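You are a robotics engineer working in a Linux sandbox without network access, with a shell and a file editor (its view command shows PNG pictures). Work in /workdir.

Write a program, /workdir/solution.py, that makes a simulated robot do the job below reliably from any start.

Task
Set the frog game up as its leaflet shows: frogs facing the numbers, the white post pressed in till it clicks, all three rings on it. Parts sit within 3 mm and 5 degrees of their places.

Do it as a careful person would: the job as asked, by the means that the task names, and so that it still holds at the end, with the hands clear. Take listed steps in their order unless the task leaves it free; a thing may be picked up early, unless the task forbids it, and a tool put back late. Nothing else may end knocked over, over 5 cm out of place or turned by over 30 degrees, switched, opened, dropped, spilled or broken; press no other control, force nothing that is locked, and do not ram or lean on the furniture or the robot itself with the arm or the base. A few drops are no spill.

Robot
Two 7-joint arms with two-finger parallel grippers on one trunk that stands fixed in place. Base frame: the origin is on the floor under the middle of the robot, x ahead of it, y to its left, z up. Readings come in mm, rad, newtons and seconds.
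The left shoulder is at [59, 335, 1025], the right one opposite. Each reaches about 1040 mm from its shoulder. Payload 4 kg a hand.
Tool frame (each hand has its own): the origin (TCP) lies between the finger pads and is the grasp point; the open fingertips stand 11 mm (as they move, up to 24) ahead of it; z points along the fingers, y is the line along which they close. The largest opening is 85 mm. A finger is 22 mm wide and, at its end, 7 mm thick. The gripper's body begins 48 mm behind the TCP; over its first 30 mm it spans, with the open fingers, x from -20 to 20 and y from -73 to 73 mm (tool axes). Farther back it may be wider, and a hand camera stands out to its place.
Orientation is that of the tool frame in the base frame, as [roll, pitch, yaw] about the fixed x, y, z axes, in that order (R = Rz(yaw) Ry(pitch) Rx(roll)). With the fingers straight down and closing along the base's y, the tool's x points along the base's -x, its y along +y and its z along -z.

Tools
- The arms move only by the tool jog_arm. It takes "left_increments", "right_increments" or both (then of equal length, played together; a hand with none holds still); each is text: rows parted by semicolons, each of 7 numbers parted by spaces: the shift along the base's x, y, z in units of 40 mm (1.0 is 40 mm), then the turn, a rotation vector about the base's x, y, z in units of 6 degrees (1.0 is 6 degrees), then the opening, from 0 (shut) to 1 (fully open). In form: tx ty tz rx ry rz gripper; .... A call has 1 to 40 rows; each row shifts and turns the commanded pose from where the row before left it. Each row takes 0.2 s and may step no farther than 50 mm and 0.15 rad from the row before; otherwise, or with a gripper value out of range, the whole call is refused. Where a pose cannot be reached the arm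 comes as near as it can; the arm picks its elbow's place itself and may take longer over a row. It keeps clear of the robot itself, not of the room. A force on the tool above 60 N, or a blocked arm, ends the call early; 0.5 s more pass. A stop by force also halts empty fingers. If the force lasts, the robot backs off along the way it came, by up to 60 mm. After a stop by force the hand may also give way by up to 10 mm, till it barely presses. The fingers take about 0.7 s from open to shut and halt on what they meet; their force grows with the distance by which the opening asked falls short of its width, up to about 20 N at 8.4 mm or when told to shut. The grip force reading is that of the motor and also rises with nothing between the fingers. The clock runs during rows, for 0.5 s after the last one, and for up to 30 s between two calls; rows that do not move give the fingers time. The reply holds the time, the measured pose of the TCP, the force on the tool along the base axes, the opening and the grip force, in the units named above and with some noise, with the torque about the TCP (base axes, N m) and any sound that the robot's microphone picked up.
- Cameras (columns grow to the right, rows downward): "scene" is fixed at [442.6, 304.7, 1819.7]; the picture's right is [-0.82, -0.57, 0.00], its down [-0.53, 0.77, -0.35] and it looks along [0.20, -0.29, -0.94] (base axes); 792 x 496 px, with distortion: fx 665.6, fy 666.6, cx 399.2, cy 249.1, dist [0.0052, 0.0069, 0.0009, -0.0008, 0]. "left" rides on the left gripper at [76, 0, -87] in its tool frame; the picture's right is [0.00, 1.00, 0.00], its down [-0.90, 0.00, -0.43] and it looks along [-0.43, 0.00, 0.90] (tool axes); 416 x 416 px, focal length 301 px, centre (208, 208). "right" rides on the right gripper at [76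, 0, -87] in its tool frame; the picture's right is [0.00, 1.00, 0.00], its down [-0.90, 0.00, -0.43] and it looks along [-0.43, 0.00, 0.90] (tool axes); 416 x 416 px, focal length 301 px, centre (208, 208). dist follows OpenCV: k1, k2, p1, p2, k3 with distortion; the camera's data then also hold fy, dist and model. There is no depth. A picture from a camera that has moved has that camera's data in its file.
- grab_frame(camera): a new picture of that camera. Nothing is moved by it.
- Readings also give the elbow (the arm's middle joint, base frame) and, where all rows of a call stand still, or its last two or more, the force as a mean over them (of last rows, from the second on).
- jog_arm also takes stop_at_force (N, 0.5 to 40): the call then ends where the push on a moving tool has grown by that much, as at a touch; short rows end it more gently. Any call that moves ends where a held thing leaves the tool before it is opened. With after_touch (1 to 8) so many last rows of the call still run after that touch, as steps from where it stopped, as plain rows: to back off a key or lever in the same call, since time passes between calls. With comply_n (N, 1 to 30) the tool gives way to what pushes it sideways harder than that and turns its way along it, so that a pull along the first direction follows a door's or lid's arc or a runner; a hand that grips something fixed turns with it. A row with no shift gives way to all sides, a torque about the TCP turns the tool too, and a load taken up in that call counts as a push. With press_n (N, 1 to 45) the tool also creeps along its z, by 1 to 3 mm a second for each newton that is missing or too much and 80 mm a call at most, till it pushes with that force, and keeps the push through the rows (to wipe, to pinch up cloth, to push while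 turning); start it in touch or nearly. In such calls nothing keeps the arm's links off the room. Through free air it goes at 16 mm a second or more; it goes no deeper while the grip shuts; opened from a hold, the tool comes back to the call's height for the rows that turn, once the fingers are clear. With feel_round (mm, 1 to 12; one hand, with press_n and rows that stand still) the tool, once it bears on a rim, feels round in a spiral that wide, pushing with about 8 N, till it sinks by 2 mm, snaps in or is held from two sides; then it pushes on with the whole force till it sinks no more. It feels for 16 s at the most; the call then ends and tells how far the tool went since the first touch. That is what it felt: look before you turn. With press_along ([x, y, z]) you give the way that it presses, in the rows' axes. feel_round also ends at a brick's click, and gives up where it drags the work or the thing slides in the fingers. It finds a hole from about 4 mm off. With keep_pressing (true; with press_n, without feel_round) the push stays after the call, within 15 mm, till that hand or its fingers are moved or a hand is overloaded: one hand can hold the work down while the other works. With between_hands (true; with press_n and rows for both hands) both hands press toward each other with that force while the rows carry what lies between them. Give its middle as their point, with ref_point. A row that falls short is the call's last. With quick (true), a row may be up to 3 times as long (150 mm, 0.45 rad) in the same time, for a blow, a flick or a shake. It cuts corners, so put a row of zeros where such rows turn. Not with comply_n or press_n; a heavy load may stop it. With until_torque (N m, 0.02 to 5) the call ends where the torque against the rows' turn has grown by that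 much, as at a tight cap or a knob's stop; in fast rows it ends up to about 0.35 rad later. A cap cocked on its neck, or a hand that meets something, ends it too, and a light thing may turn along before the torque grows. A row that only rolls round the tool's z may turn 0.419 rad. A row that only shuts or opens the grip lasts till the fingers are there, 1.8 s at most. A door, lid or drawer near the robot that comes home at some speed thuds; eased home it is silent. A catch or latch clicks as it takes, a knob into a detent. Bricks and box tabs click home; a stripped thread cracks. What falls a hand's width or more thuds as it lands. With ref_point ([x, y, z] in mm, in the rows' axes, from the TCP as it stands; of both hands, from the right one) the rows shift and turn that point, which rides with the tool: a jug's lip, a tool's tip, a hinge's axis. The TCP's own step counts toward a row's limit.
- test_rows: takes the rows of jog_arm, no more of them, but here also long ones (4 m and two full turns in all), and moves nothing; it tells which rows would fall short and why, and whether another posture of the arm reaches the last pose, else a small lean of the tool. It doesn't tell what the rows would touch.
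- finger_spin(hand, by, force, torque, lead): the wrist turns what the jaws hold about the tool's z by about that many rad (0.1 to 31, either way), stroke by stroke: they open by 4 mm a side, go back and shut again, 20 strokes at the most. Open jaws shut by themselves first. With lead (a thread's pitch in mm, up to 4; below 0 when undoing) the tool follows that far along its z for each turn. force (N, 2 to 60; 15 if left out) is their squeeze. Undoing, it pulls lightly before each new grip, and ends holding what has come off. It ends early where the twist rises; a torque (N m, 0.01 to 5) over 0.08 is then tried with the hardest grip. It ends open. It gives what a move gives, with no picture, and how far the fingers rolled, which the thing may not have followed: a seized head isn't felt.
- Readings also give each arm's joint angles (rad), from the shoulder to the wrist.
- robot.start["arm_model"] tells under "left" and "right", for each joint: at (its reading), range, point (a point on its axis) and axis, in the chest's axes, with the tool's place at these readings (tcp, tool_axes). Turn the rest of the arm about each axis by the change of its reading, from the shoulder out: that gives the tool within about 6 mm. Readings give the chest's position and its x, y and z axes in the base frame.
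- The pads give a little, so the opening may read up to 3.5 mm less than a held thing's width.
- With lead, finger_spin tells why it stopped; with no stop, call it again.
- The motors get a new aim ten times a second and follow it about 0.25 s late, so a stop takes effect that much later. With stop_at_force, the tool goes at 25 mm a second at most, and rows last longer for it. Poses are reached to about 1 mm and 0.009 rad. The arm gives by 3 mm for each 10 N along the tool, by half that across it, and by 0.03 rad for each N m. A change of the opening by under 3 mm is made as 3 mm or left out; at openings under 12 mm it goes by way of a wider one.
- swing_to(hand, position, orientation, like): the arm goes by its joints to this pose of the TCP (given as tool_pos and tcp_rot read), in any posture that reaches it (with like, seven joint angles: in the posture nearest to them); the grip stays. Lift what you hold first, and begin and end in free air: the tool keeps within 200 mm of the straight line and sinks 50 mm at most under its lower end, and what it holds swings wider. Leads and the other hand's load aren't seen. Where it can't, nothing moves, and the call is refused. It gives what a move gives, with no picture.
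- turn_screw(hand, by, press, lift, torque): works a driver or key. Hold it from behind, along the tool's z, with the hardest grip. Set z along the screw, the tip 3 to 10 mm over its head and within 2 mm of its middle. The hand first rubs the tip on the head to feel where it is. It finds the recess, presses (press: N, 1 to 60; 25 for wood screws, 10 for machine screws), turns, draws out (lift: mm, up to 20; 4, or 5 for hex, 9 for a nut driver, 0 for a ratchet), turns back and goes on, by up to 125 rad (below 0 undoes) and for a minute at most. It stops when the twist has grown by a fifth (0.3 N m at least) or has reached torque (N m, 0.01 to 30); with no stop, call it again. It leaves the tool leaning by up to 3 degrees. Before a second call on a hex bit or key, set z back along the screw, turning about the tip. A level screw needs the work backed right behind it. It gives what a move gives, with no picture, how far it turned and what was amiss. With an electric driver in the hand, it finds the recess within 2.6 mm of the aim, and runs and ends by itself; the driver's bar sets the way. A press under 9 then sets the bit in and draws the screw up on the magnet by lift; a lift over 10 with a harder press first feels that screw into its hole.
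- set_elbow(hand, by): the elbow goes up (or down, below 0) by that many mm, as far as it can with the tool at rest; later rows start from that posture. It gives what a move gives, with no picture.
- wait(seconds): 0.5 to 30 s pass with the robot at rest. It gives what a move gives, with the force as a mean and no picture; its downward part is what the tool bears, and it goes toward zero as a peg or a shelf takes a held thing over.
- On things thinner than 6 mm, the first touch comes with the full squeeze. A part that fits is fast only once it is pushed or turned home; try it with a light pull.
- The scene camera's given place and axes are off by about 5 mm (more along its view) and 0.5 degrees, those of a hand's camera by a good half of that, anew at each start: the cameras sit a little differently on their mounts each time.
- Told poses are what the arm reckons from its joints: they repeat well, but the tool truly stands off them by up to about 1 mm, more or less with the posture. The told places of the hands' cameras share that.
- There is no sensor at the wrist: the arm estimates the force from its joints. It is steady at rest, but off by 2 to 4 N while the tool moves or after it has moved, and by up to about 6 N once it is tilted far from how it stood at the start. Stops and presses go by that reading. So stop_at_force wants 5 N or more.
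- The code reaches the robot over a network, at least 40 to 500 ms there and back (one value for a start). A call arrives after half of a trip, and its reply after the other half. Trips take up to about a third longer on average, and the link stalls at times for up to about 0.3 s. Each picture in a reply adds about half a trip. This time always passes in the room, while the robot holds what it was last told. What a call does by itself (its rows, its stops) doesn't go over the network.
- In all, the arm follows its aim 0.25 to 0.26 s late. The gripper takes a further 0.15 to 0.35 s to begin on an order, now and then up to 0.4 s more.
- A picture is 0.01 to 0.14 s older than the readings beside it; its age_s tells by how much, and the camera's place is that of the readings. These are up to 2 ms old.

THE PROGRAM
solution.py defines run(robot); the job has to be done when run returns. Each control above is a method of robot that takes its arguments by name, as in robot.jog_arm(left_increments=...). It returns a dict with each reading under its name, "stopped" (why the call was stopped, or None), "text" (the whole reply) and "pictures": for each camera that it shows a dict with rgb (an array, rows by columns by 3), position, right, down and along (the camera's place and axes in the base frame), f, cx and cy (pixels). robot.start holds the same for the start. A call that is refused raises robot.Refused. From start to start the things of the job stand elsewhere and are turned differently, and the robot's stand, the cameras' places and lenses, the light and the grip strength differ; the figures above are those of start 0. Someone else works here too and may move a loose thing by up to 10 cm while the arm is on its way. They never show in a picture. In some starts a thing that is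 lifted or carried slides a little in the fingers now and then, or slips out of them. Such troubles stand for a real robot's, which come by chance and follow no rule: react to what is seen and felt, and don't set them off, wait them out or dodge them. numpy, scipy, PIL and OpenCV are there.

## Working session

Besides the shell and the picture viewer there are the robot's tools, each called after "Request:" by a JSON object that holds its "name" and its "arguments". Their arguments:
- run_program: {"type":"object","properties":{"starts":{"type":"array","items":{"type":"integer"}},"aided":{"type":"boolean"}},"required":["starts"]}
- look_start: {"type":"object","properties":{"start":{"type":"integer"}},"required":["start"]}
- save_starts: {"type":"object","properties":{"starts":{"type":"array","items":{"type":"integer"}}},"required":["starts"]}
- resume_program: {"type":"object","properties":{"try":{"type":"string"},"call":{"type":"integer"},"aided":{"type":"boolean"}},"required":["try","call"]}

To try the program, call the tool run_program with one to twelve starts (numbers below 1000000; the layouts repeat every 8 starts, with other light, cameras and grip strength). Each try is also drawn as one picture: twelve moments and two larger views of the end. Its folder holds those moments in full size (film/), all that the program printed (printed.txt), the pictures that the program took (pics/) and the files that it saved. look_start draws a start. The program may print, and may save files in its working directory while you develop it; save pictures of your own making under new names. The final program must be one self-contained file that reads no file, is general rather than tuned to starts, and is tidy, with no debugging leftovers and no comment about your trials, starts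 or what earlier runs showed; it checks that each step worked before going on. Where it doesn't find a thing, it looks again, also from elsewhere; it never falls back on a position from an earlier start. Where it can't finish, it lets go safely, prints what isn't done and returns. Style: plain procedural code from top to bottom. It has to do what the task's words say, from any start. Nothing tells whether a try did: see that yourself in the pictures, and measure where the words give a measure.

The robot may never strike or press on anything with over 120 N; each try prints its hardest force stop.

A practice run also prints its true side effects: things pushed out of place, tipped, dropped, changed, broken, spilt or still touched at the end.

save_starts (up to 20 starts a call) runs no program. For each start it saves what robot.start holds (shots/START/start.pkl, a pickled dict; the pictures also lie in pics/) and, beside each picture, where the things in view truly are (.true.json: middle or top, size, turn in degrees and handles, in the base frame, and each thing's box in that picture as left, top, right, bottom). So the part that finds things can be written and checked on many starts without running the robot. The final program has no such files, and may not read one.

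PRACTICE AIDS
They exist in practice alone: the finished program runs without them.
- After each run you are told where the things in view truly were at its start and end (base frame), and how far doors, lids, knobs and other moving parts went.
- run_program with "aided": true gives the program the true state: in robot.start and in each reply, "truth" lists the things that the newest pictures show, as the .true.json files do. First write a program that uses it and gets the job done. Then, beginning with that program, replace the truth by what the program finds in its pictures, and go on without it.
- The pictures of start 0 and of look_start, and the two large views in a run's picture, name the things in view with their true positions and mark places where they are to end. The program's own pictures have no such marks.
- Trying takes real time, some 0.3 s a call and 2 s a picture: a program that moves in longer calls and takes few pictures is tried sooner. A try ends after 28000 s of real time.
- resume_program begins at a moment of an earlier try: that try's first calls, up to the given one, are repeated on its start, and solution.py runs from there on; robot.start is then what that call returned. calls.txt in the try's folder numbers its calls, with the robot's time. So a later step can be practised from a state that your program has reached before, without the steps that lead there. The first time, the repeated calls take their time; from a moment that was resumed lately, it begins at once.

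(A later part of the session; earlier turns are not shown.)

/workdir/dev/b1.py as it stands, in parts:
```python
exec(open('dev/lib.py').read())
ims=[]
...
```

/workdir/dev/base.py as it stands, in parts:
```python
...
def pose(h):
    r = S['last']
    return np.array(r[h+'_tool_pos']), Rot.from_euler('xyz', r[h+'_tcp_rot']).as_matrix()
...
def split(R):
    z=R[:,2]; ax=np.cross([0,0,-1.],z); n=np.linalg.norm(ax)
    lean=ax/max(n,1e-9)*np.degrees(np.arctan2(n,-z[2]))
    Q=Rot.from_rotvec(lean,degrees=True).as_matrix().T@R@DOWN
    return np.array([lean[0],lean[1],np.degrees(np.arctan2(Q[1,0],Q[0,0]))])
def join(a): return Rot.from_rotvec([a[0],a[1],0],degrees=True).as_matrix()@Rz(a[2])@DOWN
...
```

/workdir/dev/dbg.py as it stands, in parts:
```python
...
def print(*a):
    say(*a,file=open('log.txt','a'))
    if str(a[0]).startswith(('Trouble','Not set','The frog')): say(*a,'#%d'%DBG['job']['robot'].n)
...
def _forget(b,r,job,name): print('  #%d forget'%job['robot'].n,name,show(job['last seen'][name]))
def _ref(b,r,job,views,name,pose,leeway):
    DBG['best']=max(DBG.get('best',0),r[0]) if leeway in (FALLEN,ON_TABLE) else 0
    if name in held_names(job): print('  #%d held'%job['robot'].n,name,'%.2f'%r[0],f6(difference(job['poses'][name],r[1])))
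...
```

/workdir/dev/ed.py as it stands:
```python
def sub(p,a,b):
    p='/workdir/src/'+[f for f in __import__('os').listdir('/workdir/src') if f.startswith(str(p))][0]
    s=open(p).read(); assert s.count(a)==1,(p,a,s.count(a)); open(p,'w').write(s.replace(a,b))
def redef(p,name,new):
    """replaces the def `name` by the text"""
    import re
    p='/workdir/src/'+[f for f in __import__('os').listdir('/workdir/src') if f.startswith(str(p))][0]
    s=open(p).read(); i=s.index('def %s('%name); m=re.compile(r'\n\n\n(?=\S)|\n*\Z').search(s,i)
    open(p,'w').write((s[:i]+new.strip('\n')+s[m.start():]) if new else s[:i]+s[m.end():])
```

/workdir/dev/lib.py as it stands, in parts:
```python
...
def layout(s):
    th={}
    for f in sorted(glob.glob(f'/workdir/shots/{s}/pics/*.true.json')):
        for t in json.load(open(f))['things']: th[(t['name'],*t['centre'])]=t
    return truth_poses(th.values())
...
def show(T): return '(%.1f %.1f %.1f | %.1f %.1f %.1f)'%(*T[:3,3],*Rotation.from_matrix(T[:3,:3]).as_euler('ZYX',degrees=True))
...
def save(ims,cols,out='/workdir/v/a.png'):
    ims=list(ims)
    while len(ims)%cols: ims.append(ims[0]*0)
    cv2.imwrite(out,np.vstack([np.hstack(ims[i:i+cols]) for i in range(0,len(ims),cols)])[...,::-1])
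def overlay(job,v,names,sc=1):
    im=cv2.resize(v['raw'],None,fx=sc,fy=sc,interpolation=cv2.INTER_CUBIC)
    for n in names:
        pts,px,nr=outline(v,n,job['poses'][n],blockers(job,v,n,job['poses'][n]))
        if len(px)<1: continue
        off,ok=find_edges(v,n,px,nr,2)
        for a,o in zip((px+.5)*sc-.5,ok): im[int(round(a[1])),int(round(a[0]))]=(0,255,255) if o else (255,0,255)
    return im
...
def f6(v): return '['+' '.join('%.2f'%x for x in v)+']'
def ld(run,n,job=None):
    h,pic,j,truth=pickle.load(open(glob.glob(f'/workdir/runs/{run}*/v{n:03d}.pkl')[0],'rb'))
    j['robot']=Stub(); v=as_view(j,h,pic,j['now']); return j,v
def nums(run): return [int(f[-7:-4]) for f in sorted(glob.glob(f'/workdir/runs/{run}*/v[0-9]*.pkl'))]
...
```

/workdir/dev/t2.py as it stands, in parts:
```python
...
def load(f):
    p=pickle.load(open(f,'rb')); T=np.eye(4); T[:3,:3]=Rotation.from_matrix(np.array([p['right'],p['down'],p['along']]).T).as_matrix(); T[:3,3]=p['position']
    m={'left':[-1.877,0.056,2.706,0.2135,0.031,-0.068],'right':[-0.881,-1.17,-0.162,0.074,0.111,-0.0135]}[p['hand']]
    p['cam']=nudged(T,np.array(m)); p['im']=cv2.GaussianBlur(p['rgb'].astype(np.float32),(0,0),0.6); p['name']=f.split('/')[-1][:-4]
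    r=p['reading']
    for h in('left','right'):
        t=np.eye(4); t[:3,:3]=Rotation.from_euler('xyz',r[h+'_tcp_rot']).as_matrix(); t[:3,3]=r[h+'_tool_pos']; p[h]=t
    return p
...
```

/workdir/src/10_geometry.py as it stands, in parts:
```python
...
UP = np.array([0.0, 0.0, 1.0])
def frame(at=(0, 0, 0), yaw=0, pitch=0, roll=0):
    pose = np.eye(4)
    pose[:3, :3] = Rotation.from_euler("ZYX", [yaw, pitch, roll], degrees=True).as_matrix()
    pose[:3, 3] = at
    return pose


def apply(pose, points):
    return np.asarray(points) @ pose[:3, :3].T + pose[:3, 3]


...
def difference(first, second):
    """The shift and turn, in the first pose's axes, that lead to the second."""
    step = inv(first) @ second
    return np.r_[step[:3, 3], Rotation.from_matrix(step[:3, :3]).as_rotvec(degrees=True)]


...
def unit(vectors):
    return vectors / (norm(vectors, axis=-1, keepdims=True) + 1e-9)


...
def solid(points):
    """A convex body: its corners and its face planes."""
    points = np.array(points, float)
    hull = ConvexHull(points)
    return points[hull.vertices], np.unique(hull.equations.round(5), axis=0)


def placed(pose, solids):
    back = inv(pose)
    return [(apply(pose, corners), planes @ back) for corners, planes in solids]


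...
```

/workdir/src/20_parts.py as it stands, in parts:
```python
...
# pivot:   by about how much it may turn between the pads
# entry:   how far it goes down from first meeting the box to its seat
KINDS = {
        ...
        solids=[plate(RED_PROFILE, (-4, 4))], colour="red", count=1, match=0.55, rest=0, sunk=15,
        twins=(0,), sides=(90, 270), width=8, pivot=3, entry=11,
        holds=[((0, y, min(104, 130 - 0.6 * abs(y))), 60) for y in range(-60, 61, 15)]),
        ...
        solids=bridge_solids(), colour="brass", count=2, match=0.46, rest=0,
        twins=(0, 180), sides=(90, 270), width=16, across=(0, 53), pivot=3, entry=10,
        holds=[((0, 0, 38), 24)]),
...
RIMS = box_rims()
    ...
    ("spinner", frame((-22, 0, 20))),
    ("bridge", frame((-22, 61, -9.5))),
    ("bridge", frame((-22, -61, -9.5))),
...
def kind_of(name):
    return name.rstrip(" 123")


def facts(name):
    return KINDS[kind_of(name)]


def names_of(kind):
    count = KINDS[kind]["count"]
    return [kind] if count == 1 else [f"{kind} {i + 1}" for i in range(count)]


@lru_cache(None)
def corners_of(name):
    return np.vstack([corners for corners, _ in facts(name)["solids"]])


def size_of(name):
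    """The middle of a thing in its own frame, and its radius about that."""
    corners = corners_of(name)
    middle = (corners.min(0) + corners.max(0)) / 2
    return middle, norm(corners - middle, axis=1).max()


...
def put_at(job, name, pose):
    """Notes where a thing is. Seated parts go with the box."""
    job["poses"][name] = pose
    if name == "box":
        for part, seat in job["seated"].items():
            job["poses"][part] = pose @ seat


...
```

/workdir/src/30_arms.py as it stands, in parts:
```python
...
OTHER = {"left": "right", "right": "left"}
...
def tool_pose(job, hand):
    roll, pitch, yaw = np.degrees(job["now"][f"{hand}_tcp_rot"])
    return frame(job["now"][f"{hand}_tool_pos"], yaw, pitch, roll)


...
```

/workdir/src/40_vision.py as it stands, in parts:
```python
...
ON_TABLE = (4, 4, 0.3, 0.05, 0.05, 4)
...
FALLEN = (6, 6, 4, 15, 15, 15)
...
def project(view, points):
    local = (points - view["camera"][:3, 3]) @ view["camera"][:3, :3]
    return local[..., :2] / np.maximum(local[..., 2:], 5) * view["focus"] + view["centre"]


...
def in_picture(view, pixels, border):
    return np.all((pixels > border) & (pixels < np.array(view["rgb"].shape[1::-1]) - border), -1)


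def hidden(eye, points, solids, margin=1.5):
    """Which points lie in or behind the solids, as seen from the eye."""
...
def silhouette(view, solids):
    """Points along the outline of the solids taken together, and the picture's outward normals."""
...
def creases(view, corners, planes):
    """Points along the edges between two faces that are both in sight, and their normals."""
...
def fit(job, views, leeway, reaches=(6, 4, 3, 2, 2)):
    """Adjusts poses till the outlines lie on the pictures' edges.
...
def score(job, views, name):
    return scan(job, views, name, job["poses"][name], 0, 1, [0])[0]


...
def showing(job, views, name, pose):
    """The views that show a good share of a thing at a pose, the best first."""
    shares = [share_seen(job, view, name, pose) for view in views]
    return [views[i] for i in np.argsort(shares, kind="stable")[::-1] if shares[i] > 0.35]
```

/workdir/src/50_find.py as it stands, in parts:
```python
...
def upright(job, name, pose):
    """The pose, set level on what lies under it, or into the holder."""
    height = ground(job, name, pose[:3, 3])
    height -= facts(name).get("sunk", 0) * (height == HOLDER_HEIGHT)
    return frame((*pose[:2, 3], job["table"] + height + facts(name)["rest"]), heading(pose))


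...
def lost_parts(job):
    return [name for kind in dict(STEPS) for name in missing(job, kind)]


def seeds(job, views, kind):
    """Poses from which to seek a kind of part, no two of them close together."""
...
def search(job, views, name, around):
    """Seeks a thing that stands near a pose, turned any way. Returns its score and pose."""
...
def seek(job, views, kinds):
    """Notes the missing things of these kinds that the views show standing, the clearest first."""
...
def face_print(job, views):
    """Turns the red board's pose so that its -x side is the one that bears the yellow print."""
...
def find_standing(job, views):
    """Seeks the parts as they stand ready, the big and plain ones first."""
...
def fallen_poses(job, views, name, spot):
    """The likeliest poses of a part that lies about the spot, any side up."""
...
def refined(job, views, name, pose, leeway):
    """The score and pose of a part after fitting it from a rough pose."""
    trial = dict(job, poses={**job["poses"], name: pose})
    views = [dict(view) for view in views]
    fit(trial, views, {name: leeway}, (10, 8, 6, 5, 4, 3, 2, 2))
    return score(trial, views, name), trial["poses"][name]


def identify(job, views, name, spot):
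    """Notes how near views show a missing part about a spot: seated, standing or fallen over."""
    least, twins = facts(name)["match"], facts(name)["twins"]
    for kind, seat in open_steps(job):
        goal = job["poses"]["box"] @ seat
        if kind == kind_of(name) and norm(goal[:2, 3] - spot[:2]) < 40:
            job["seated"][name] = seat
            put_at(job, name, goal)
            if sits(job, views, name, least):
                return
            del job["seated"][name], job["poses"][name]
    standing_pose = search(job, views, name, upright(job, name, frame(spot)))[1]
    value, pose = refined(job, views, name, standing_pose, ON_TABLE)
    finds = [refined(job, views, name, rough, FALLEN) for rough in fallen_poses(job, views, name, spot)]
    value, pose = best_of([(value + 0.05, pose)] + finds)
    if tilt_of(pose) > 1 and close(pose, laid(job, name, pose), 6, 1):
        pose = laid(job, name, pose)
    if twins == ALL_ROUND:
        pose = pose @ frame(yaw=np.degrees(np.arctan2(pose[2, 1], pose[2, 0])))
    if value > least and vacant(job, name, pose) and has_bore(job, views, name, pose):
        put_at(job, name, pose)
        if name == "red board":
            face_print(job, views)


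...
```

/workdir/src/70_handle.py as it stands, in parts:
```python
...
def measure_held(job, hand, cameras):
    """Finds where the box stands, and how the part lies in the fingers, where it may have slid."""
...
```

View /workdir/v/a.png

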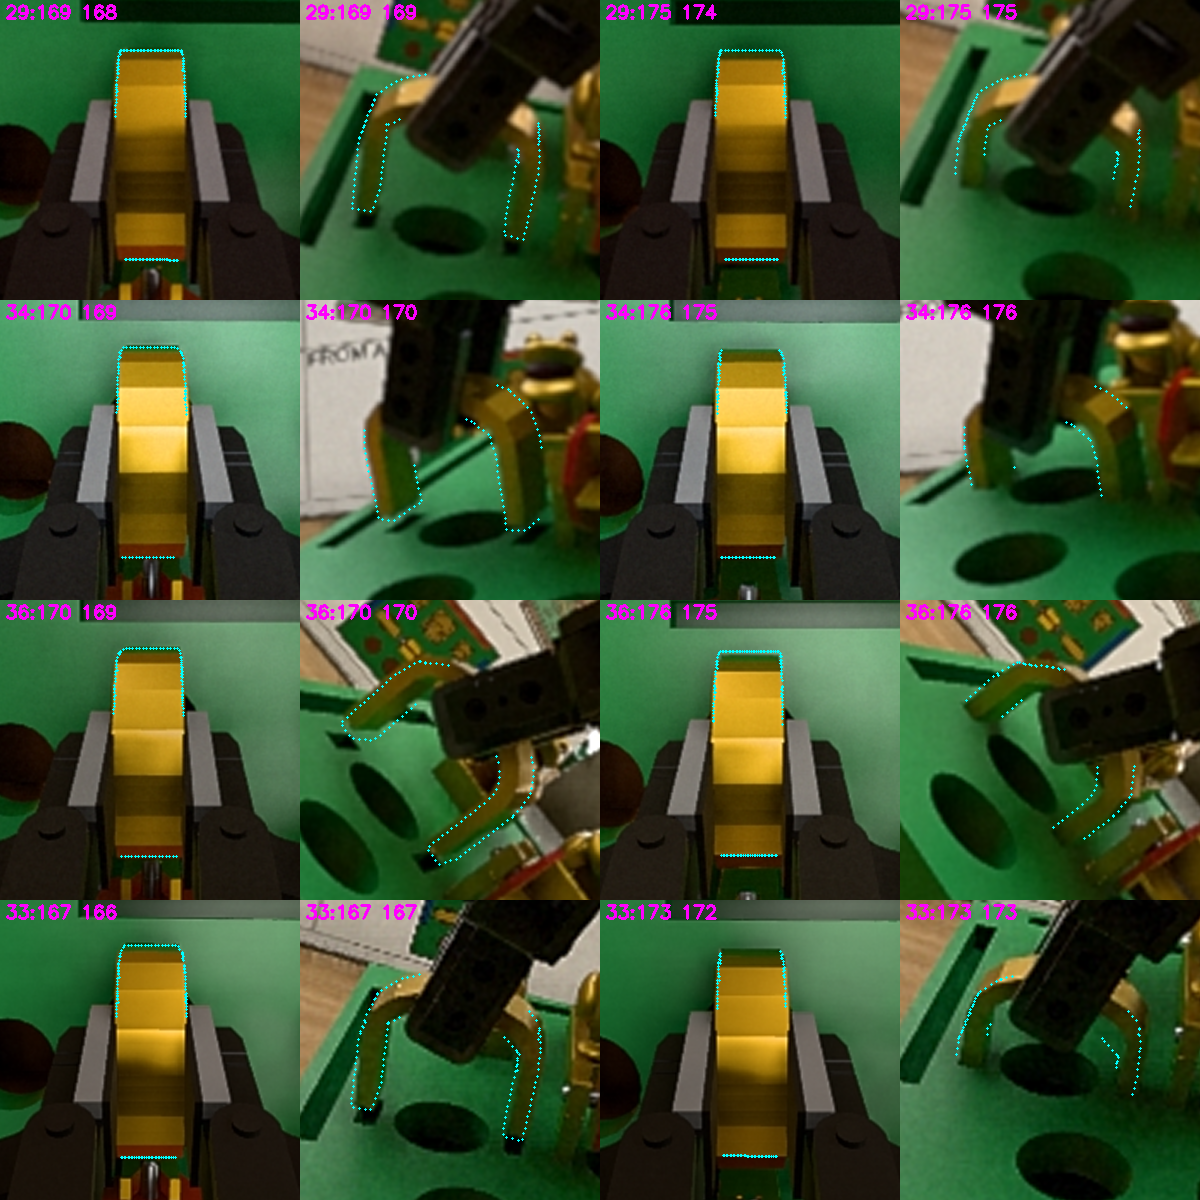

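```bash
cd /workdir && cat > dev/b2.py <<'E'
exec(open('dev/lib.py').read())
if len(sys.argv)>2: exec(open(sys.argv[2]).read())
kind=sys.argv[1]; out=[]
for run in sorted(glob.glob('runs/021*')):
    run=run[5:]; N=nums(run); prev=None; seq=[]
    raw={n:pickle.load(open(f'runs/{run}/v{n:03d}.pkl','rb')) for n in N}
    for n in N:
        j=raw[n][2]
        if not j['held']: prev=None; continue
        (hand,(name,ih)),=j['held'].items()
        if kind_of(name)!=kind or raw[n][0]!=hand or n+1 not in raw or not j['way']['seats'] : continue
        if norm((j['poses']['box']@j['way']['end']-j['poses'][name])[:3,3])>60: continue
        job,v1=ld(run,n); _,v2=ld(run,n+1); job['now']=raw[n+1][2]['now']
        if prev is None: k=0; first=ih
        else: k+=1; job['held'][hand]=(name,prev)
        if k>2: continue
        put_at(job,name,tool_pose(job,hand)@job['held'][hand][1])
        q=[v1,v2]; tv=take_view; take_view=lambda job,c:q.pop(0)
        try: measure_held(job,hand,[hand,OTHER[hand]]); ok=1
        except RuntimeError: ok=0
        take_view=tv; prev=job['held'][hand][1]
        d=difference(first,prev); seq.append('%s%s'%(f6(d[[1,2,3]]),'' if ok else '!'))
        if k==2:
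            e=difference(job['poses']['box']@job['way']['end'],job['poses'][name]); out.append(e)
            print(run[9:],n,' '.join(seq),'seat',f6(e[:4]),'%.2f'%score(job,[v1,v2],name)); seq=[]
out=np.array(out); print(np.sqrt((out**2).mean(0)).round(2),(norm(out[:,:3],axis=1)>3.8).sum(),len(out))
E
cat > /tmp/var1.py <<'E'
_hull=solid(corners_of('bridge'))
def outline(view, name, pose, in_front):
    if name == "box":
        points = apply(pose, RIMS[0])
        along = np.cross(UP, RIMS[1]) @ pose[:3, :3].T
        normals = unit((project(view, points + 0.2 * along) - project(view, points))[:, ::-1] * (-1, 1))
    else:
        solids = placed(pose, facts(name)["solids"])
        points, normals = silhouette(view, solids)
        if "board" in name:
            points, normals = map(np.vstack, zip((points, normals), creases(view, *solids[0])))
        if "bridge" in name:
            points, normals = map(np.vstack, zip((points, normals), creases(view, *placed(pose,[_hull])[0])))
    pixels = project(view, points)
    seen = in_picture(view, pixels, 5) & ~hidden(view["camera"][:3, 3], points, in_front)
    return points[seen], pixels[seen], normals[seen]
E
python dev/b2.py bridge > /tmp/b0.txt & python dev/b2.py bridge /tmp/var1.py > /tmp/b1.txt; wait; cat /tmp/b0.txt; echo; cat /tmp/b1.txt
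```

```text
28 178 [0.09 1.11 0.71] [0.39 -3.43 4.55] [5.30 -5.18 11.91] seat [-0.61 2.38 -5.16 6.78] 0.64
28 232 [0.02 1.11 1.12] [-0.10 1.11 0.25] [1.05 1.36 2.61] seat [0.33 1.19 1.62 2.56] 0.73
29 174 [0.16 1.32 -1.10] [-0.03 1.08 -1.38] [-1.34 4.63 -2.88] seat [0.48 -0.40 4.31 -1.20] 0.77
29 227 [-0.85 1.07 -0.47] [-0.94 1.14 -0.06] [-1.09 1.38 -1.25] seat [-0.49 -0.17 1.42 -1.39] 0.74
30 212 [0.28 0.67 -0.23] [0.97 -1.29 6.47] [3.88 3.98 8.20] seat [-0.31 0.67 4.78 1.79] 0.72
30 266 [0.58 0.71 -0.22] [-0.17 -1.22 1.02] [-1.30 -1.35 -2.44] seat [-0.49 -2.51 -0.65 -3.76] 0.61
30 293 [0.81 0.44 0.36] [0.81 0.56 0.29] [0.20 0.51 -1.06] seat [0.44 -0.47 1.61 -1.48] 0.78
31 175 [-0.26 0.94 -0.34] [-0.63 0.85 -1.03] [-0.28 0.91 -0.83] seat [-0.48 -0.79 1.56 -0.41] 0.64
31 201 [-4.16 -2.04 -4.94] [-3.46 -1.78 -3.00] [-3.94 -2.03 -4.51] seat [-0.12 -0.98 1.69 -1.61] 0.72
32 178 [0.11 0.64 -0.91] [-0.57 -1.97 1.37] [-2.25 -1.28 -4.65] seat [-0.81 -3.02 0.12 -6.10] 0.68
32 205 [-0.62 0.66 -1.09] [-0.41 0.30 0.39] [0.57 1.89 3.55] seat [-0.29 0.70 2.68 2.85] 0.74
33 172 [-0.27 0.72 -0.54] [-0.48 -5.01 -0.03] [-5.48 -1.11 -12.55] seat [-0.52 -4.95 -0.84 -12.59] 0.69
33 224 [-0.14 0.69 0.14] [-0.09 -2.24 0.50] [-0.28 1.19 -0.69] seat [0.42 -0.24 1.40 -1.34] 0.76
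34 175 [2.31 -1.07 3.02] [2.61 -1.69 3.65] [6.35 -4.22 8.34] seat [0.12 4.24 -1.66 5.18] 0.57
34 229 [0.94 0.85 1.76] [0.22 0.96 -0.16] [0.17 1.91 -1.21] seat [0.13 0.01 2.18 -1.20] 0.73
35 176 [-0.17 0.83 0.35] [-0.17 1.63 0.45] [0.15 1.72 1.97] seat [-0.37 0.46 1.99 1.58] 0.69
35 203 [-0.81 0.71 -1.70] [0.03 0.52 -0.13] [-1.24 1.22 -2.18] seat [-0.49 -1.22 1.72 -2.05] 0.70
36 175 [0.61 -0.18 1.38] [-0.73 -1.36 4.15] [5.35 -7.66 12.04] seat [-1.15 4.34 -5.92 7.80] 0.64
36 256 [-0.04 -0.10 -0.31] [0.37 0.88 -0.20] [2.06 1.87 8.40] seat [-0.03 2.28 3.36 8.97] 0.65
36 340 [0.11 0.60 0.15] [-0.13 1.19 0.22] [-1.89 2.61 -8.61] seat [-0.14 -2.24 3.15 -8.67] 0.65
36 421 [-0.23 0.29 0.21] [-0.43 0.07 0.30] [-0.41 0.05 -1.10] seat [-0.49 -0.68 1.35 -1.26] 0.65
36 448 [0.39 0.19 -0.90] [0.83 0.52 -0.10] [0.24 0.62 -0.39] seat [-0.51 -0.66 1.93 -0.29] 0.74
37 175 [-0.02 1.24 0.43] [-0.88 -2.14 -7.43] [-1.72 1.51 -3.24] seat [0.20 0.43 3.06 4.40] 0.72
37 201 [0.01 1.09 -0.26] [0.09 1.54 -0.01] [-0.10 1.23 0.16] seat [-0.26 0.11 1.42 0.08] 0.74
38 175 [-0.89 0.79 0.44] [-1.71 -1.45 3.91] [-2.11 -2.21 0.73] seat [-0.26 -1.73 0.37 -3.08] 0.66
38 202 [0.01 0.16 0.11] [-0.24 0.41 0.16] [-0.80 0.66 -2.95] seat [-0.41 -1.42 1.69 -3.20] 0.69
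39 176 [0.20 0.83 0.38] [-2.29 -1.66 0.94] [0.37 1.00 -1.95] seat [-0.81 -1.51 1.53 -4.51] 0.60
39 202 [1.16 1.11 -0.59] [1.15 0.99 -0.18] [0.53 1.27 -1.71] seat [-0.42 -1.02 1.73 -1.75] 0.66
[0.48 1.97 2.58 4.63 0.27 0.29] 8 28

28 178 [0.14 0.89 0.51] [-0.14 0.93 0.19] [-0.06 -5.20 -1.51] seat [-0.29 -2.96 -4.68 -6.63] 0.47
28 232 [-0.14 1.25 0.02] [-0.13 1.07 0.14] [0.30 1.61 -0.00] seat [0.49 0.43 1.80 -0.04] 0.63
29 174 [0.26 1.17 -0.54] [0.15 0.94 -0.58] [-0.91 1.20 -1.94] seat [0.75 0.12 0.99 -0.27] 0.63
29 227 [-0.69 1.00 -0.03] [-0.84 1.00 0.02] [-0.21 1.13 1.04] seat [-0.60 0.69 1.20 0.90] 0.57
30 212 [0.36 0.53 -0.08] [0.37 1.19 -0.20] [3.12 1.74 4.53] seat [-0.24 -0.34 2.60 -1.89] 0.55
30 266 [0.67 0.58 -0.23] [-0.23 -3.12 -3.02] [-3.61 1.00 -6.62] seat [-0.46 -4.77 1.80 -7.95] 0.48
30 293 [0.78 0.51 0.29] [0.80 0.61 0.25] [0.78 0.52 0.38] seat [0.52 0.09 1.56 -0.05] 0.66
31 175 [-0.24 1.13 -0.03] [-0.34 0.94 -0.13] [0.01 1.01 0.04] seat [-0.49 -0.50 1.64 0.45] 0.61
31 201 [-4.07 -2.00 -4.44] [-3.26 -1.94 -2.40] [-3.18 -2.44 -2.29] seat [-0.10 -0.21 1.34 0.61] 0.54
32 178 [0.49 0.45 0.30] [0.15 0.23 0.24] [-3.79 1.30 -4.37] seat [-0.17 -4.51 2.82 -5.82] 0.47
32 205 [-0.17 0.66 0.21] [-0.39 0.19 0.33] [-0.46 1.37 0.37] seat [-0.29 -0.32 2.16 -0.33] 0.60
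33 172 [-0.10 0.68 0.08] [-0.18 1.06 0.30] [-3.94 -1.12 -5.46] seat [-0.45 -3.41 -0.90 -5.50] 0.53
33 224 [-0.07 0.70 0.29] [0.07 1.62 0.01] [0.11 1.22 0.38] seat [0.42 0.15 1.44 -0.27] 0.59
34 175 [2.21 -1.00 2.59] [2.50 -1.01 2.87] [5.56 -6.23 8.20] seat [0.07 3.35 -3.63 5.03] 0.46
34 229 [0.65 1.15 0.43] [0.22 0.97 -0.14] [0.38 1.44 -0.06] seat [0.21 0.21 1.71 -0.05] 0.55
35 176 [-0.21 0.95 0.12] [-0.30 1.69 0.03] [-0.52 1.59 0.08] seat [-0.52 -0.21 1.86 -0.30] 0.62
35 203 [-0.48 0.33 -0.73] [0.13 0.26 -0.28] [-0.35 0.61 -0.08] seat [-0.58 -0.36 1.17 0.05] 0.53
36 175 [-0.17 0.48 0.14] [-4.15 -1.38 -6.18] [-4.46 -1.30 -6.08] seat [-0.77 -4.97 1.07 -10.34] 0.50
36 256 [-0.02 -0.17 -0.17] [0.40 0.69 0.13] [0.18 0.06 -0.24] seat [0.17 0.41 1.56 0.33] 0.57
36 340 [0.10 0.58 0.07] [-0.17 1.12 -0.01] [-2.30 -7.54 -4.74] seat [-0.72 -2.64 -6.95 -4.81] 0.41
36 421 [-0.21 0.23 0.20] [-0.51 0.02 0.01] [-2.28 -8.54 -4.81] seat [-0.78 -2.58 -7.24 -4.97] 0.43
36 448 [0.79 0.32 0.24] [0.74 0.40 -0.43] [0.05 0.36 -0.98] seat [-0.49 -0.84 1.67 -0.88] 0.65
37 175 [-0.25 1.17 -0.19] [-0.31 1.45 -0.15] [-1.75 1.49 -3.27] seat [-0.14 0.41 3.02 4.36] 0.64
37 201 [0.12 1.07 0.01] [0.18 1.51 0.05] [0.22 0.85 0.39] seat [-0.26 0.38 1.14 0.31] 0.62
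38 175 [-0.91 0.49 -0.02] [-0.88 -0.01 -0.28] [-4.81 -1.32 -7.34] seat [-0.19 -4.37 1.28 -11.14] 0.50
38 202 [0.24 -0.05 0.48] [-0.09 0.27 0.45] [0.51 0.03 0.64] seat [-0.50 -0.14 1.12 0.39] 0.51
39 176 [0.18 0.75 0.25] [0.14 0.72 0.19] [2.07 0.97 2.71] seat [-0.62 0.19 1.40 0.14] 0.60
39 202 [1.38 0.93 0.02] [1.31 0.85 0.26] [1.39 0.81 0.43] seat [-0.68 -0.19 1.34 0.40] 0.51
[0.48 2.19 2.71 4.23 0.34 0.32] 8 28
```

```bash
cd /workdir && cat > /tmp/var2.py <<'E'
def refined(job, views, name, pose, leeway):
    trial = dict(job, poses={**job["poses"], name: pose})
    views = [dict(view) for view in views]
    fit(trial, views, {name: leeway}, (3,3,2,2))
    return score(trial, views, name), trial["poses"][name]
E
cat /tmp/var1.py /tmp/var2.py > /tmp/var3.py
python dev/b2.py bridge /tmp/var2.py > /tmp/b0.txt & python dev/b2.py bridge /tmp/var3.py > /tmp/b1.txt; wait; tail -1 /tmp/b0.txt; echo; cat /tmp/b1.txt
```

```text
[0.44 1.07 2.04 2.8  0.26 0.32] 1 28

28 178 [0.09 0.90 0.43] [-0.15 0.93 0.18] [1.87 2.19 3.31] seat [-0.04 -0.38 2.45 -1.82] 0.59
28 232 [-0.14 1.26 0.02] [-0.12 1.07 0.15] [0.31 1.61 -0.00] seat [0.51 0.43 1.82 -0.04] 0.62
29 174 [0.26 1.17 -0.54] [0.15 0.94 -0.58] [-0.91 1.21 -1.94] seat [0.74 0.12 1.00 -0.27] 0.63
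29 227 [-0.69 1.00 -0.04] [-0.84 0.99 0.02] [-0.22 1.14 1.03] seat [-0.61 0.68 1.22 0.89] 0.57
30 212 [0.37 0.54 -0.07] [0.37 1.19 -0.20] [3.09 1.75 4.49] seat [-0.34 -0.38 2.59 -1.93] 0.55
30 266 [0.66 0.59 -0.24] [0.85 0.77 -0.04] [1.21 0.68 0.91] seat [-0.41 0.05 1.34 -0.42] 0.50
30 293 [0.78 0.51 0.28] [0.80 0.61 0.26] [0.77 0.52 0.38] seat [0.51 0.09 1.56 -0.06] 0.66
31 175 [-0.23 1.13 -0.03] [-0.46 1.08 -0.26] [0.00 1.02 0.03] seat [-0.54 -0.50 1.65 0.44] 0.61
31 201 [-4.06 -2.01 -4.43] [-3.27 -1.93 -2.40] [-3.18 -2.44 -2.29] seat [-0.08 -0.21 1.35 0.61] 0.54
32 178 [0.48 0.45 0.27] [0.16 0.22 0.24] [1.01 0.25 1.55] seat [-0.05 0.26 1.47 0.10] 0.56
32 205 [-0.17 0.65 0.21] [-0.39 0.19 0.33] [-0.45 1.35 0.38] seat [-0.29 -0.31 2.13 -0.32] 0.60
33 172 [-0.10 0.69 0.09] [-0.28 1.10 0.13] [-0.01 0.89 0.43] seat [-0.39 0.52 1.13 0.38] 0.62
33 224 [-0.07 0.69 0.28] [0.08 1.62 0.03] [0.11 1.22 0.38] seat [0.41 0.15 1.44 -0.27] 0.59
34 175 [2.21 -1.00 2.59] [2.50 -1.00 2.87] [2.65 -0.93 3.03] seat [-0.02 0.74 1.79 -0.12] 0.54
34 229 [0.65 1.16 0.43] [0.22 0.94 -0.13] [0.37 1.43 -0.07] seat [0.20 0.20 1.70 -0.06] 0.56
35 176 [-0.21 0.95 0.12] [-0.30 1.69 0.02] [-0.52 1.60 0.08] seat [-0.51 -0.21 1.87 -0.30] 0.62
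35 203 [-0.47 0.34 -0.70] [0.10 0.28 -0.36] [-0.34 0.60 -0.06] seat [-0.60 -0.34 1.14 0.08] 0.54
36 175 [-0.17 0.49 0.14] [0.11 0.48 0.13] [0.44 0.57 1.18] seat [-0.68 0.06 2.63 -3.07] 0.56
36 256 [-0.02 -0.18 -0.16] [0.40 0.69 0.13] [0.18 0.05 -0.24] seat [0.18 0.41 1.54 0.33] 0.57
36 340 [0.10 0.57 0.07] [-0.18 1.13 -0.01] [-0.29 1.12 -0.15] seat [-0.55 -0.62 1.69 -0.22] 0.58
36 421 [-0.21 0.24 0.21] [-0.51 0.02 0.02] [-0.01 0.05 -0.08] seat [-0.46 -0.28 1.35 -0.24] 0.64
36 448 [0.79 0.31 0.24] [0.74 0.38 -0.44] [0.05 0.37 -0.98] seat [-0.50 -0.84 1.69 -0.88] 0.65
37 175 [-0.28 1.40 -0.32] [-0.34 1.66 -0.29] [-1.73 1.53 -3.24] seat [0.62 0.42 3.08 4.40] 0.65
37 201 [0.14 1.09 0.06] [0.18 1.49 0.05] [0.21 0.86 0.39] seat [-0.44 0.38 1.15 0.31] 0.62
38 175 [-0.91 0.50 -0.02] [-0.84 -0.02 -0.18] [-0.66 0.22 -0.03] seat [-0.31 -0.12 2.72 -3.83] 0.55
38 202 [0.24 -0.05 0.48] [-0.09 0.28 0.46] [0.50 0.03 0.63] seat [-0.50 -0.15 1.13 0.38] 0.53
39 176 [0.18 0.75 0.25] [0.14 0.73 0.18] [2.07 0.96 2.71] seat [-0.63 0.19 1.40 0.14] 0.60
39 202 [1.39 0.92 0.02] [1.31 0.85 0.26] [1.40 0.81 0.44] seat [-0.67 -0.18 1.33 0.41] 0.51
[0.47 0.39 1.77 1.39 0.28 0.28] 0 28
```

```bash
cd /workdir && cat > /tmp/e.py <<'E'
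exec(open('/workdir/dev/ed.py').read())
sub(40,'''        if "board" in name:
            points, normals = map(np.vstack, zip((points, normals), creases(view, *solids[0])))
''','''        if facts(name).get("faceted"):
            inner = creases(view, *placed(pose, [hull_of(name)])[0])
            points, normals = map(np.vstack, zip((points, normals), inner))
''')
sub(20,'def size_of(','''@lru_cache(None)
def hull_of(name):
    return solid(corners_of(name))


def size_of(''')
s=open('/workdir/src/20_parts.py').read()
s=s.replace('width=8, pivot=3, entry=11,','width=8, pivot=3, entry=11, faceted=True,').replace('across=(0, 53), pivot=3, entry=10,','across=(0, 53), pivot=3, entry=10, faceted=True,').replace('61, -9.5)','61, -9)').replace('# entry: ','# faceted: whether the edges between its faces show in pictures\n# entry: ')
open('/workdir/src/20_parts.py','w').write(s)
sub(50,'def refined(job, views, name, pose, leeway):','def refined(job, views, name, pose, leeway, reaches=(4, 3, 3, 2, 2)):')
sub(50,'{name: leeway}, (10, 8, 6, 5, 4, 3, 2, 2))','{name: leeway}, reaches)')
sub(50,'''    finds = [refined(job, views, name, rough, FALLEN) for rough in fallen_poses(job, views, name, spot)]
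''','''    finds = [refined(job, views, name, rough, FALLEN, (10, 8, 6, 5, 4, 3, 2, 2))
             for rough in fallen_poses(job, views, name, spot)]
''')
E
python /tmp/e.py; sed -i 's/def _ref(b,r,job,views,name,pose,leeway):/def _ref(b,r,job,views,name,pose,leeway,*a):/' dev/dbg.py
cat > /tmp/old.py <<'E'
refined.__defaults__=((10, 8, 6, 5, 4, 3, 2, 2),)
E
(for k in bridge "small frog" "big frog" spinner "red board" "blue board" post ring; do echo "$k new $(python dev/b2.py "$k" | tee "/tmp/n_$k.txt" | tail -1)"; done > /tmp/b1.txt) & for k in "small frog" "big frog" spinner "red board" "blue board"; do echo "$k old $(python dev/b2.py "$k" /tmp/old.py | tail -1)"; done; wait; cat /tmp/b1.txt; grep -B14 'did not go into' runs/021_start37/log.txt | cut -c1-200
```

```text
small frog old [0.74 0.33 1.06 0.22 0.9  0.23] 0 24
big frog old [0.75 0.24 0.41 0.15 0.2  0.2 ] 0 12
spinner old [0.5  0.61 0.32 0.15 0.48 0.14] 0 12
red board old [0.55 0.3  0.33 0.15 0.43 0.08] 0 12
blue board old [0.53 1.2  1.38 1.32 1.2  0.23] 1 22
bridge new [0.45 0.39 1.77 1.39 0.34 0.29] 0 28
small frog new [0.62 0.33 0.99 0.22 1.11 0.22] 0 24
big frog new [0.74 0.24 0.41 0.14 0.2  0.2 ] 0 12
spinner new [0.5  0.61 0.32 0.18 0.48 0.15] 0 12
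red board new [0.49 0.29 0.35 0.17 0.36 0.1 ] 0 12
blue board new [0.53 1.2  1.38 1.32 1.24 0.31] 1 22
post new 
ring new 
  #246 fit blue board 1 0.77 [-1.63 0.18 -0.60 0.31 1.27 -0.53]; box 0.63 [0.84 -0.20 -0.53 -0.01 -0.13 0.03]
  #250 held blue board 1 0.77 [-0.43 -0.08 -0.10 -0.08 0.58 -0.36]
  #250 held blue board 1 0.77 [-0.43 -0.08 -0.10 -0.08 0.58 -0.36]
  #250 fit blue board 1 0.78 [-0.20 -0.02 -0.03 -0.00 0.16 -0.07]; box 0.68 [0.01 -0.06 0.14 0.09 -0.03 0.02]
    #253 off seat [0.46 -1.52 10.93 -0.19 -0.14 0.28] [-2.8, -0.1, 8.1]
    #254 jog_a [('press', 7)] [-2.7, -0.3, 7.1] 8.0 
    #254 off seat [0.20 -1.88 10.93 -0.24 -0.04 0.23] [-2.7, -0.3, 7.1]
    #255 jog_a [('press', 12), ('feel_', 4)] [0.9, 1.0, 1.7] 8.0 the right went: [-2.7, -1.8, -6.2] | stopped in row 3 (right hand): it sank and bears again, or is held from two sides
    #255 off seat [-1.05 -4.07 5.67 -4.66 -0.26 -0.43] [0.9, 1.0, 1.7]
    #256 jog_a [('press', 12)] [-3.1, -1.5, 11.6] 8.0 
    #256 off seat [-0.70 -4.52 5.50 -4.83 -0.26 -0.54] [-3.1, -1.5, 11.6]
  #258 held blue board 1 0.74 [0.37 -0.88 0.49 -0.82 -0.32 0.22]
  #258 held blue board 1 0.74 [0.37 -0.88 0.49 -0.82 -0.32 0.22]
  #258 fit blue board 1 0.75 [0.34 0.01 -0.05 0.02 -0.27 0.11]; box 0.67 [0.08 0.23 0.22 -0.01 -0.00 0.04]
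Trouble: the blue board 1 did not go into its seat./workdir/dev/b2.py:26: RuntimeWarning: Mean of empty slice.
  out=np.array(out); print(np.sqrt((out**2).mean(0)).round(2),(norm(out[:,:3],axis=1)>3.8).sum(),len(out))
numpy/_core/_methods.py:144: RuntimeWarning: invalid value encountered in scalar divide
  ret = ret.dtype.type(ret / rcount)
Traceback (most recent call last):
  File "/workdir/dev/b2.py", line 26, in <module>
    out=np.array(out); print(np.sqrt((out**2).mean(0)).round(2),(norm(out[:,:3],axis=1)>3.8).sum(),len(out))
                                                                      ~~~^^^^^^
IndexError: too many indices for array: array is 1-dimensional, but 2 were indexed
/workdir/dev/b2.py:26: RuntimeWarning: Mean of empty slice.
  out=np.array(out); print(np.sqrt((out**2).mean(0)).round(2),(norm(out[:,:3],axis=1)>3.8).sum(),len(out))
numpy/_core/_methods.py:144: RuntimeWarning: invalid value encountered in scalar divide
  ret = ret.dtype.type(ret / rcount)
Traceback (most recent call last):
  File "/workdir/dev/b2.py", line 26, in <module>
    out=np.array(out); print(np.sqrt((out**2).mean(0)).round(2),(norm(out[:,:3],axis=1)>3.8).sum(),len(out))
                                                                      ~~~^^^^^^
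IndexError: too many indices for array: array is 1-dimensional, but 2 were indexed
```

```bash
cd /workdir && cat > dev/f4.py <<'E'
exec(open('dev/lib.py').read())
runs=[r[5:] for p in sys.argv[2:] for r in sorted(glob.glob('runs/%s*'%p))][int(sys.argv[1])::2]
L={s:layout(s) for s in range(8)}; mins={}
for run in runs:
    N=nums(run)[:12]; job,_=ld(run,nums(run)[12]); s=int(run.split('start')[1])%8
    views=[ld(run,n)[1] for n in N]
    for v in views: v['camera']=v['told']@job['lenses'][v['hand']]
    job['poses']={'box':L[s]['box']}; job['held']={}; job['seated']={}
    fit(job,views,{'box':ON_TABLE}); find_standing(job,views); out=[]
    for name,P in job['poses'].items():
        if name in('holder','box'): continue
        k=kind_of(name); T=[L[s][n] for n in names_of(k) if n in L[s]]
        d=min((abs(difference(t@frame(yaw=tw),P)) for t in T for tw in facts(k)['twins']),key=lambda d:norm(d[:2])+d[5]/50)
        sc=score(job,showing(job,views,name,P)[:4],name); mins.setdefault(k,[]).append(sc)
        if norm(d[:2])>3 or (d[5]>5 and k not in('ring','post')): out.append('%s %s %.2f'%(name,f6(d),sc))
    print(run,'missing',lost_parts(job),out); sys.stdout.flush()
print({k:(round(float(min(v)),2),round(float(np.median(v)),2)) for k,v in mins.items()})
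E
python dev/f4.py 0 019 021 > /tmp/b0.txt & python dev/f4.py 1 019 021 > /tmp/b1.txt; wait; cat /tmp/b0.txt /tmp/b1.txt
```

```text
Still running in the background as job /tmp/bash_jobs.1000/3d68f5c43b85 (pid 5821).
```

```bash
cat /tmp/b0.txt /tmp/b1.txt | cut -c1-250
```

```text
019_start16 missing [] ['ring 2 [122.91 73.06 63.84 0.00 0.00 2.90] 0.63']
019_start18 missing [] ['red board [4.60 0.15 0.42 0.00 0.01 3.78] 0.56']
019_start20 missing [] []
019_start22 missing [] []
019_start24 missing [] []
019_start26 missing [] []
021_start28 missing [] []
021_start30 missing [] []
021_start32 missing [] []
021_start34 missing [] []
021_start36 missing [] ['red board [5.04 0.33 0.49 0.00 0.00 0.98] 0.36']
021_start38 missing [] []
{'red board': (0.36, 0.75), 'blue board': (0.63, 0.7), 'spinner': (0.44, 0.48), 'post': (0.41, 0.5), 'small frog': (0.49, 0.67), 'big frog': (0.67, 0.7), 'ring': (0.57, 0.69), 'bridge': (0.51, 0.6)}
019_start17 missing [] []
019_start19 missing [] []
019_start21 missing [] ['ring 1 [152.79 214.59 63.84 0.00 0.00 5.02] 0.65']
019_start23 missing [] []
019_start25 missing [] []
019_start27 missing [] []
021_start29 missing [] []
021_start31 missing [] []
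021_start33 missing [] []
021_start35 missing [] []
021_start37 missing [] []
021_start39 missing [] []
{'red board': (0.71, 0.75), 'blue board': (0.62, 0.67), 'spinner': (0.45, 0.49), 'post': (0.44, 0.52), 'ring': (0.54, 0.71), 'small frog': (0.49, 0.65), 'bridge': (0.5, 0.59), 'big frog': (0.58, 0.68)}
```

```bash
cd /workdir && grep -h -A1 '== red board' runs/021_start*/log.txt runs/019_start18/log.txt| grep fit; cat > dev/f5.py <<'E'
exec(open('dev/lib.py').read())
ims=[]
for run in ['021_start36','019_start18']:
    N=nums(run)[:12]; job,_=ld(run,nums(run)[12]); s=int(run.split('start')[1])%8; L=layout(s)
    views=[ld(run,n)[1] for n in N]
    for v in views: v['camera']=v['told']@job['lenses'][v['hand']]
    job['poses']={'box':L['box']}; job['held']={}; job['seated']={}
    fit(job,views,{'box':ON_TABLE})
    print([ (round(search(job,views,'red board',p)[0],2),show(search(job,views,'red board',p)[1])) for p in seeds(job,views,'red board')])
    seek(job,views,['red board']); print(show(job['poses']['red board']),show(L['red board']))
    face_print(job, views)
    job["poses"]["holder"] = job["poses"]["red board"] @ frame((-52, 0, 0))
    put_at(job, "red board", upright(job, "red board", job["poses"]["red board"]))
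    fit(job, views, {"red board": ON_TABLE}); print(show(job['poses']['red board']))
    S=showing(job,views,'red board',job['poses']['red board']); ims+=[overlay(job,v,['red board']) for v in (S+S+S)[:3]]
save(ims,3)
E
python dev/f5.py
```

```text
  #240 fit red board 0.82 [-0.15 -0.92 -0.06 0.00 -0.00 -0.01]
  #236 fit red board 0.80 [0.16 -0.11 0.01 -0.01 -0.00 -0.03]
  #302 fit red board 0.80 [-0.19 -1.65 0.14 0.00 -0.00 0.02]
  #209 fit red board 0.81 [-0.19 0.45 0.04 0.01 -0.00 0.14]
  #232 fit red board 0.83 [0.12 0.21 0.04 -0.00 -0.00 0.01]
  #214 fit red board 0.84 [-0.31 -0.14 -0.01 0.00 -0.02 -0.02]
  #233 fit red board 0.82 [0.02 1.30 -0.14 0.00 -0.00 -0.06]
  #238 fit red board 0.85 [0.04 0.46 -0.07 0.00 0.00 -0.02]
  #211 fit red board 0.83 [0.21 -1.01 0.09 0.00 -0.00 0.02]
  #456 fit red board 0.85 [-0.30 -0.52 -0.15 -0.00 -0.00 0.07]
  #210 fit red board 0.81 [0.13 -1.21 0.08 -0.00 0.01 -0.14]
  #210 fit red board 0.89 [0.09 2.21 0.05 0.00 0.00 -0.14]
  #210 fit red board 0.81 [0.25 -0.72 0.04 0.00 -0.00 0.11]
  #233 fit red board 0.81 [0.11 1.36 0.09 0.00 -0.00 -0.02]
[(np.float64(0.21), '(486.6 264.9 740.2 | 0.0 0.0 0.0)'), (np.float64(0.58), '(750.4 -278.7 740.2 | -16.2 0.0 0.0)'), (np.float64(0.56), '(750.3 -277.8 740.2 | -14.7 0.0 0.0)'), (np.float64(0.51), '(748.3 -282.2 740.2 | -14.7 0.0 0.0)')]
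(749.9 -278.5 740.7 | -15.6 -0.0 0.0) (746.0 -278.0 745.0 | -15.0 0.0 0.0)
(750.8 -279.6 745.5 | -16.0 0.0 -0.0)
[(np.float64(0.23), '(488.3 272.9 739.8 | 0.0 0.0 0.0)'), (np.float64(0.57), '(767.7 -294.1 739.8 | 3.0 0.0 0.0)'), (np.float64(0.49), '(768.2 -290.8 739.8 | 3.0 0.0 0.0)'), (np.float64(0.24), '(620.2 -12.3 739.8 | -171.1 0.0 0.0)')]
(768.6 -293.2 739.9 | 4.3 0.0 0.0) (763.0 -293.0 745.0 | 0.0 0.0 0.0)
(767.6 -292.9 744.6 | 3.8 -0.0 -0.0)
```

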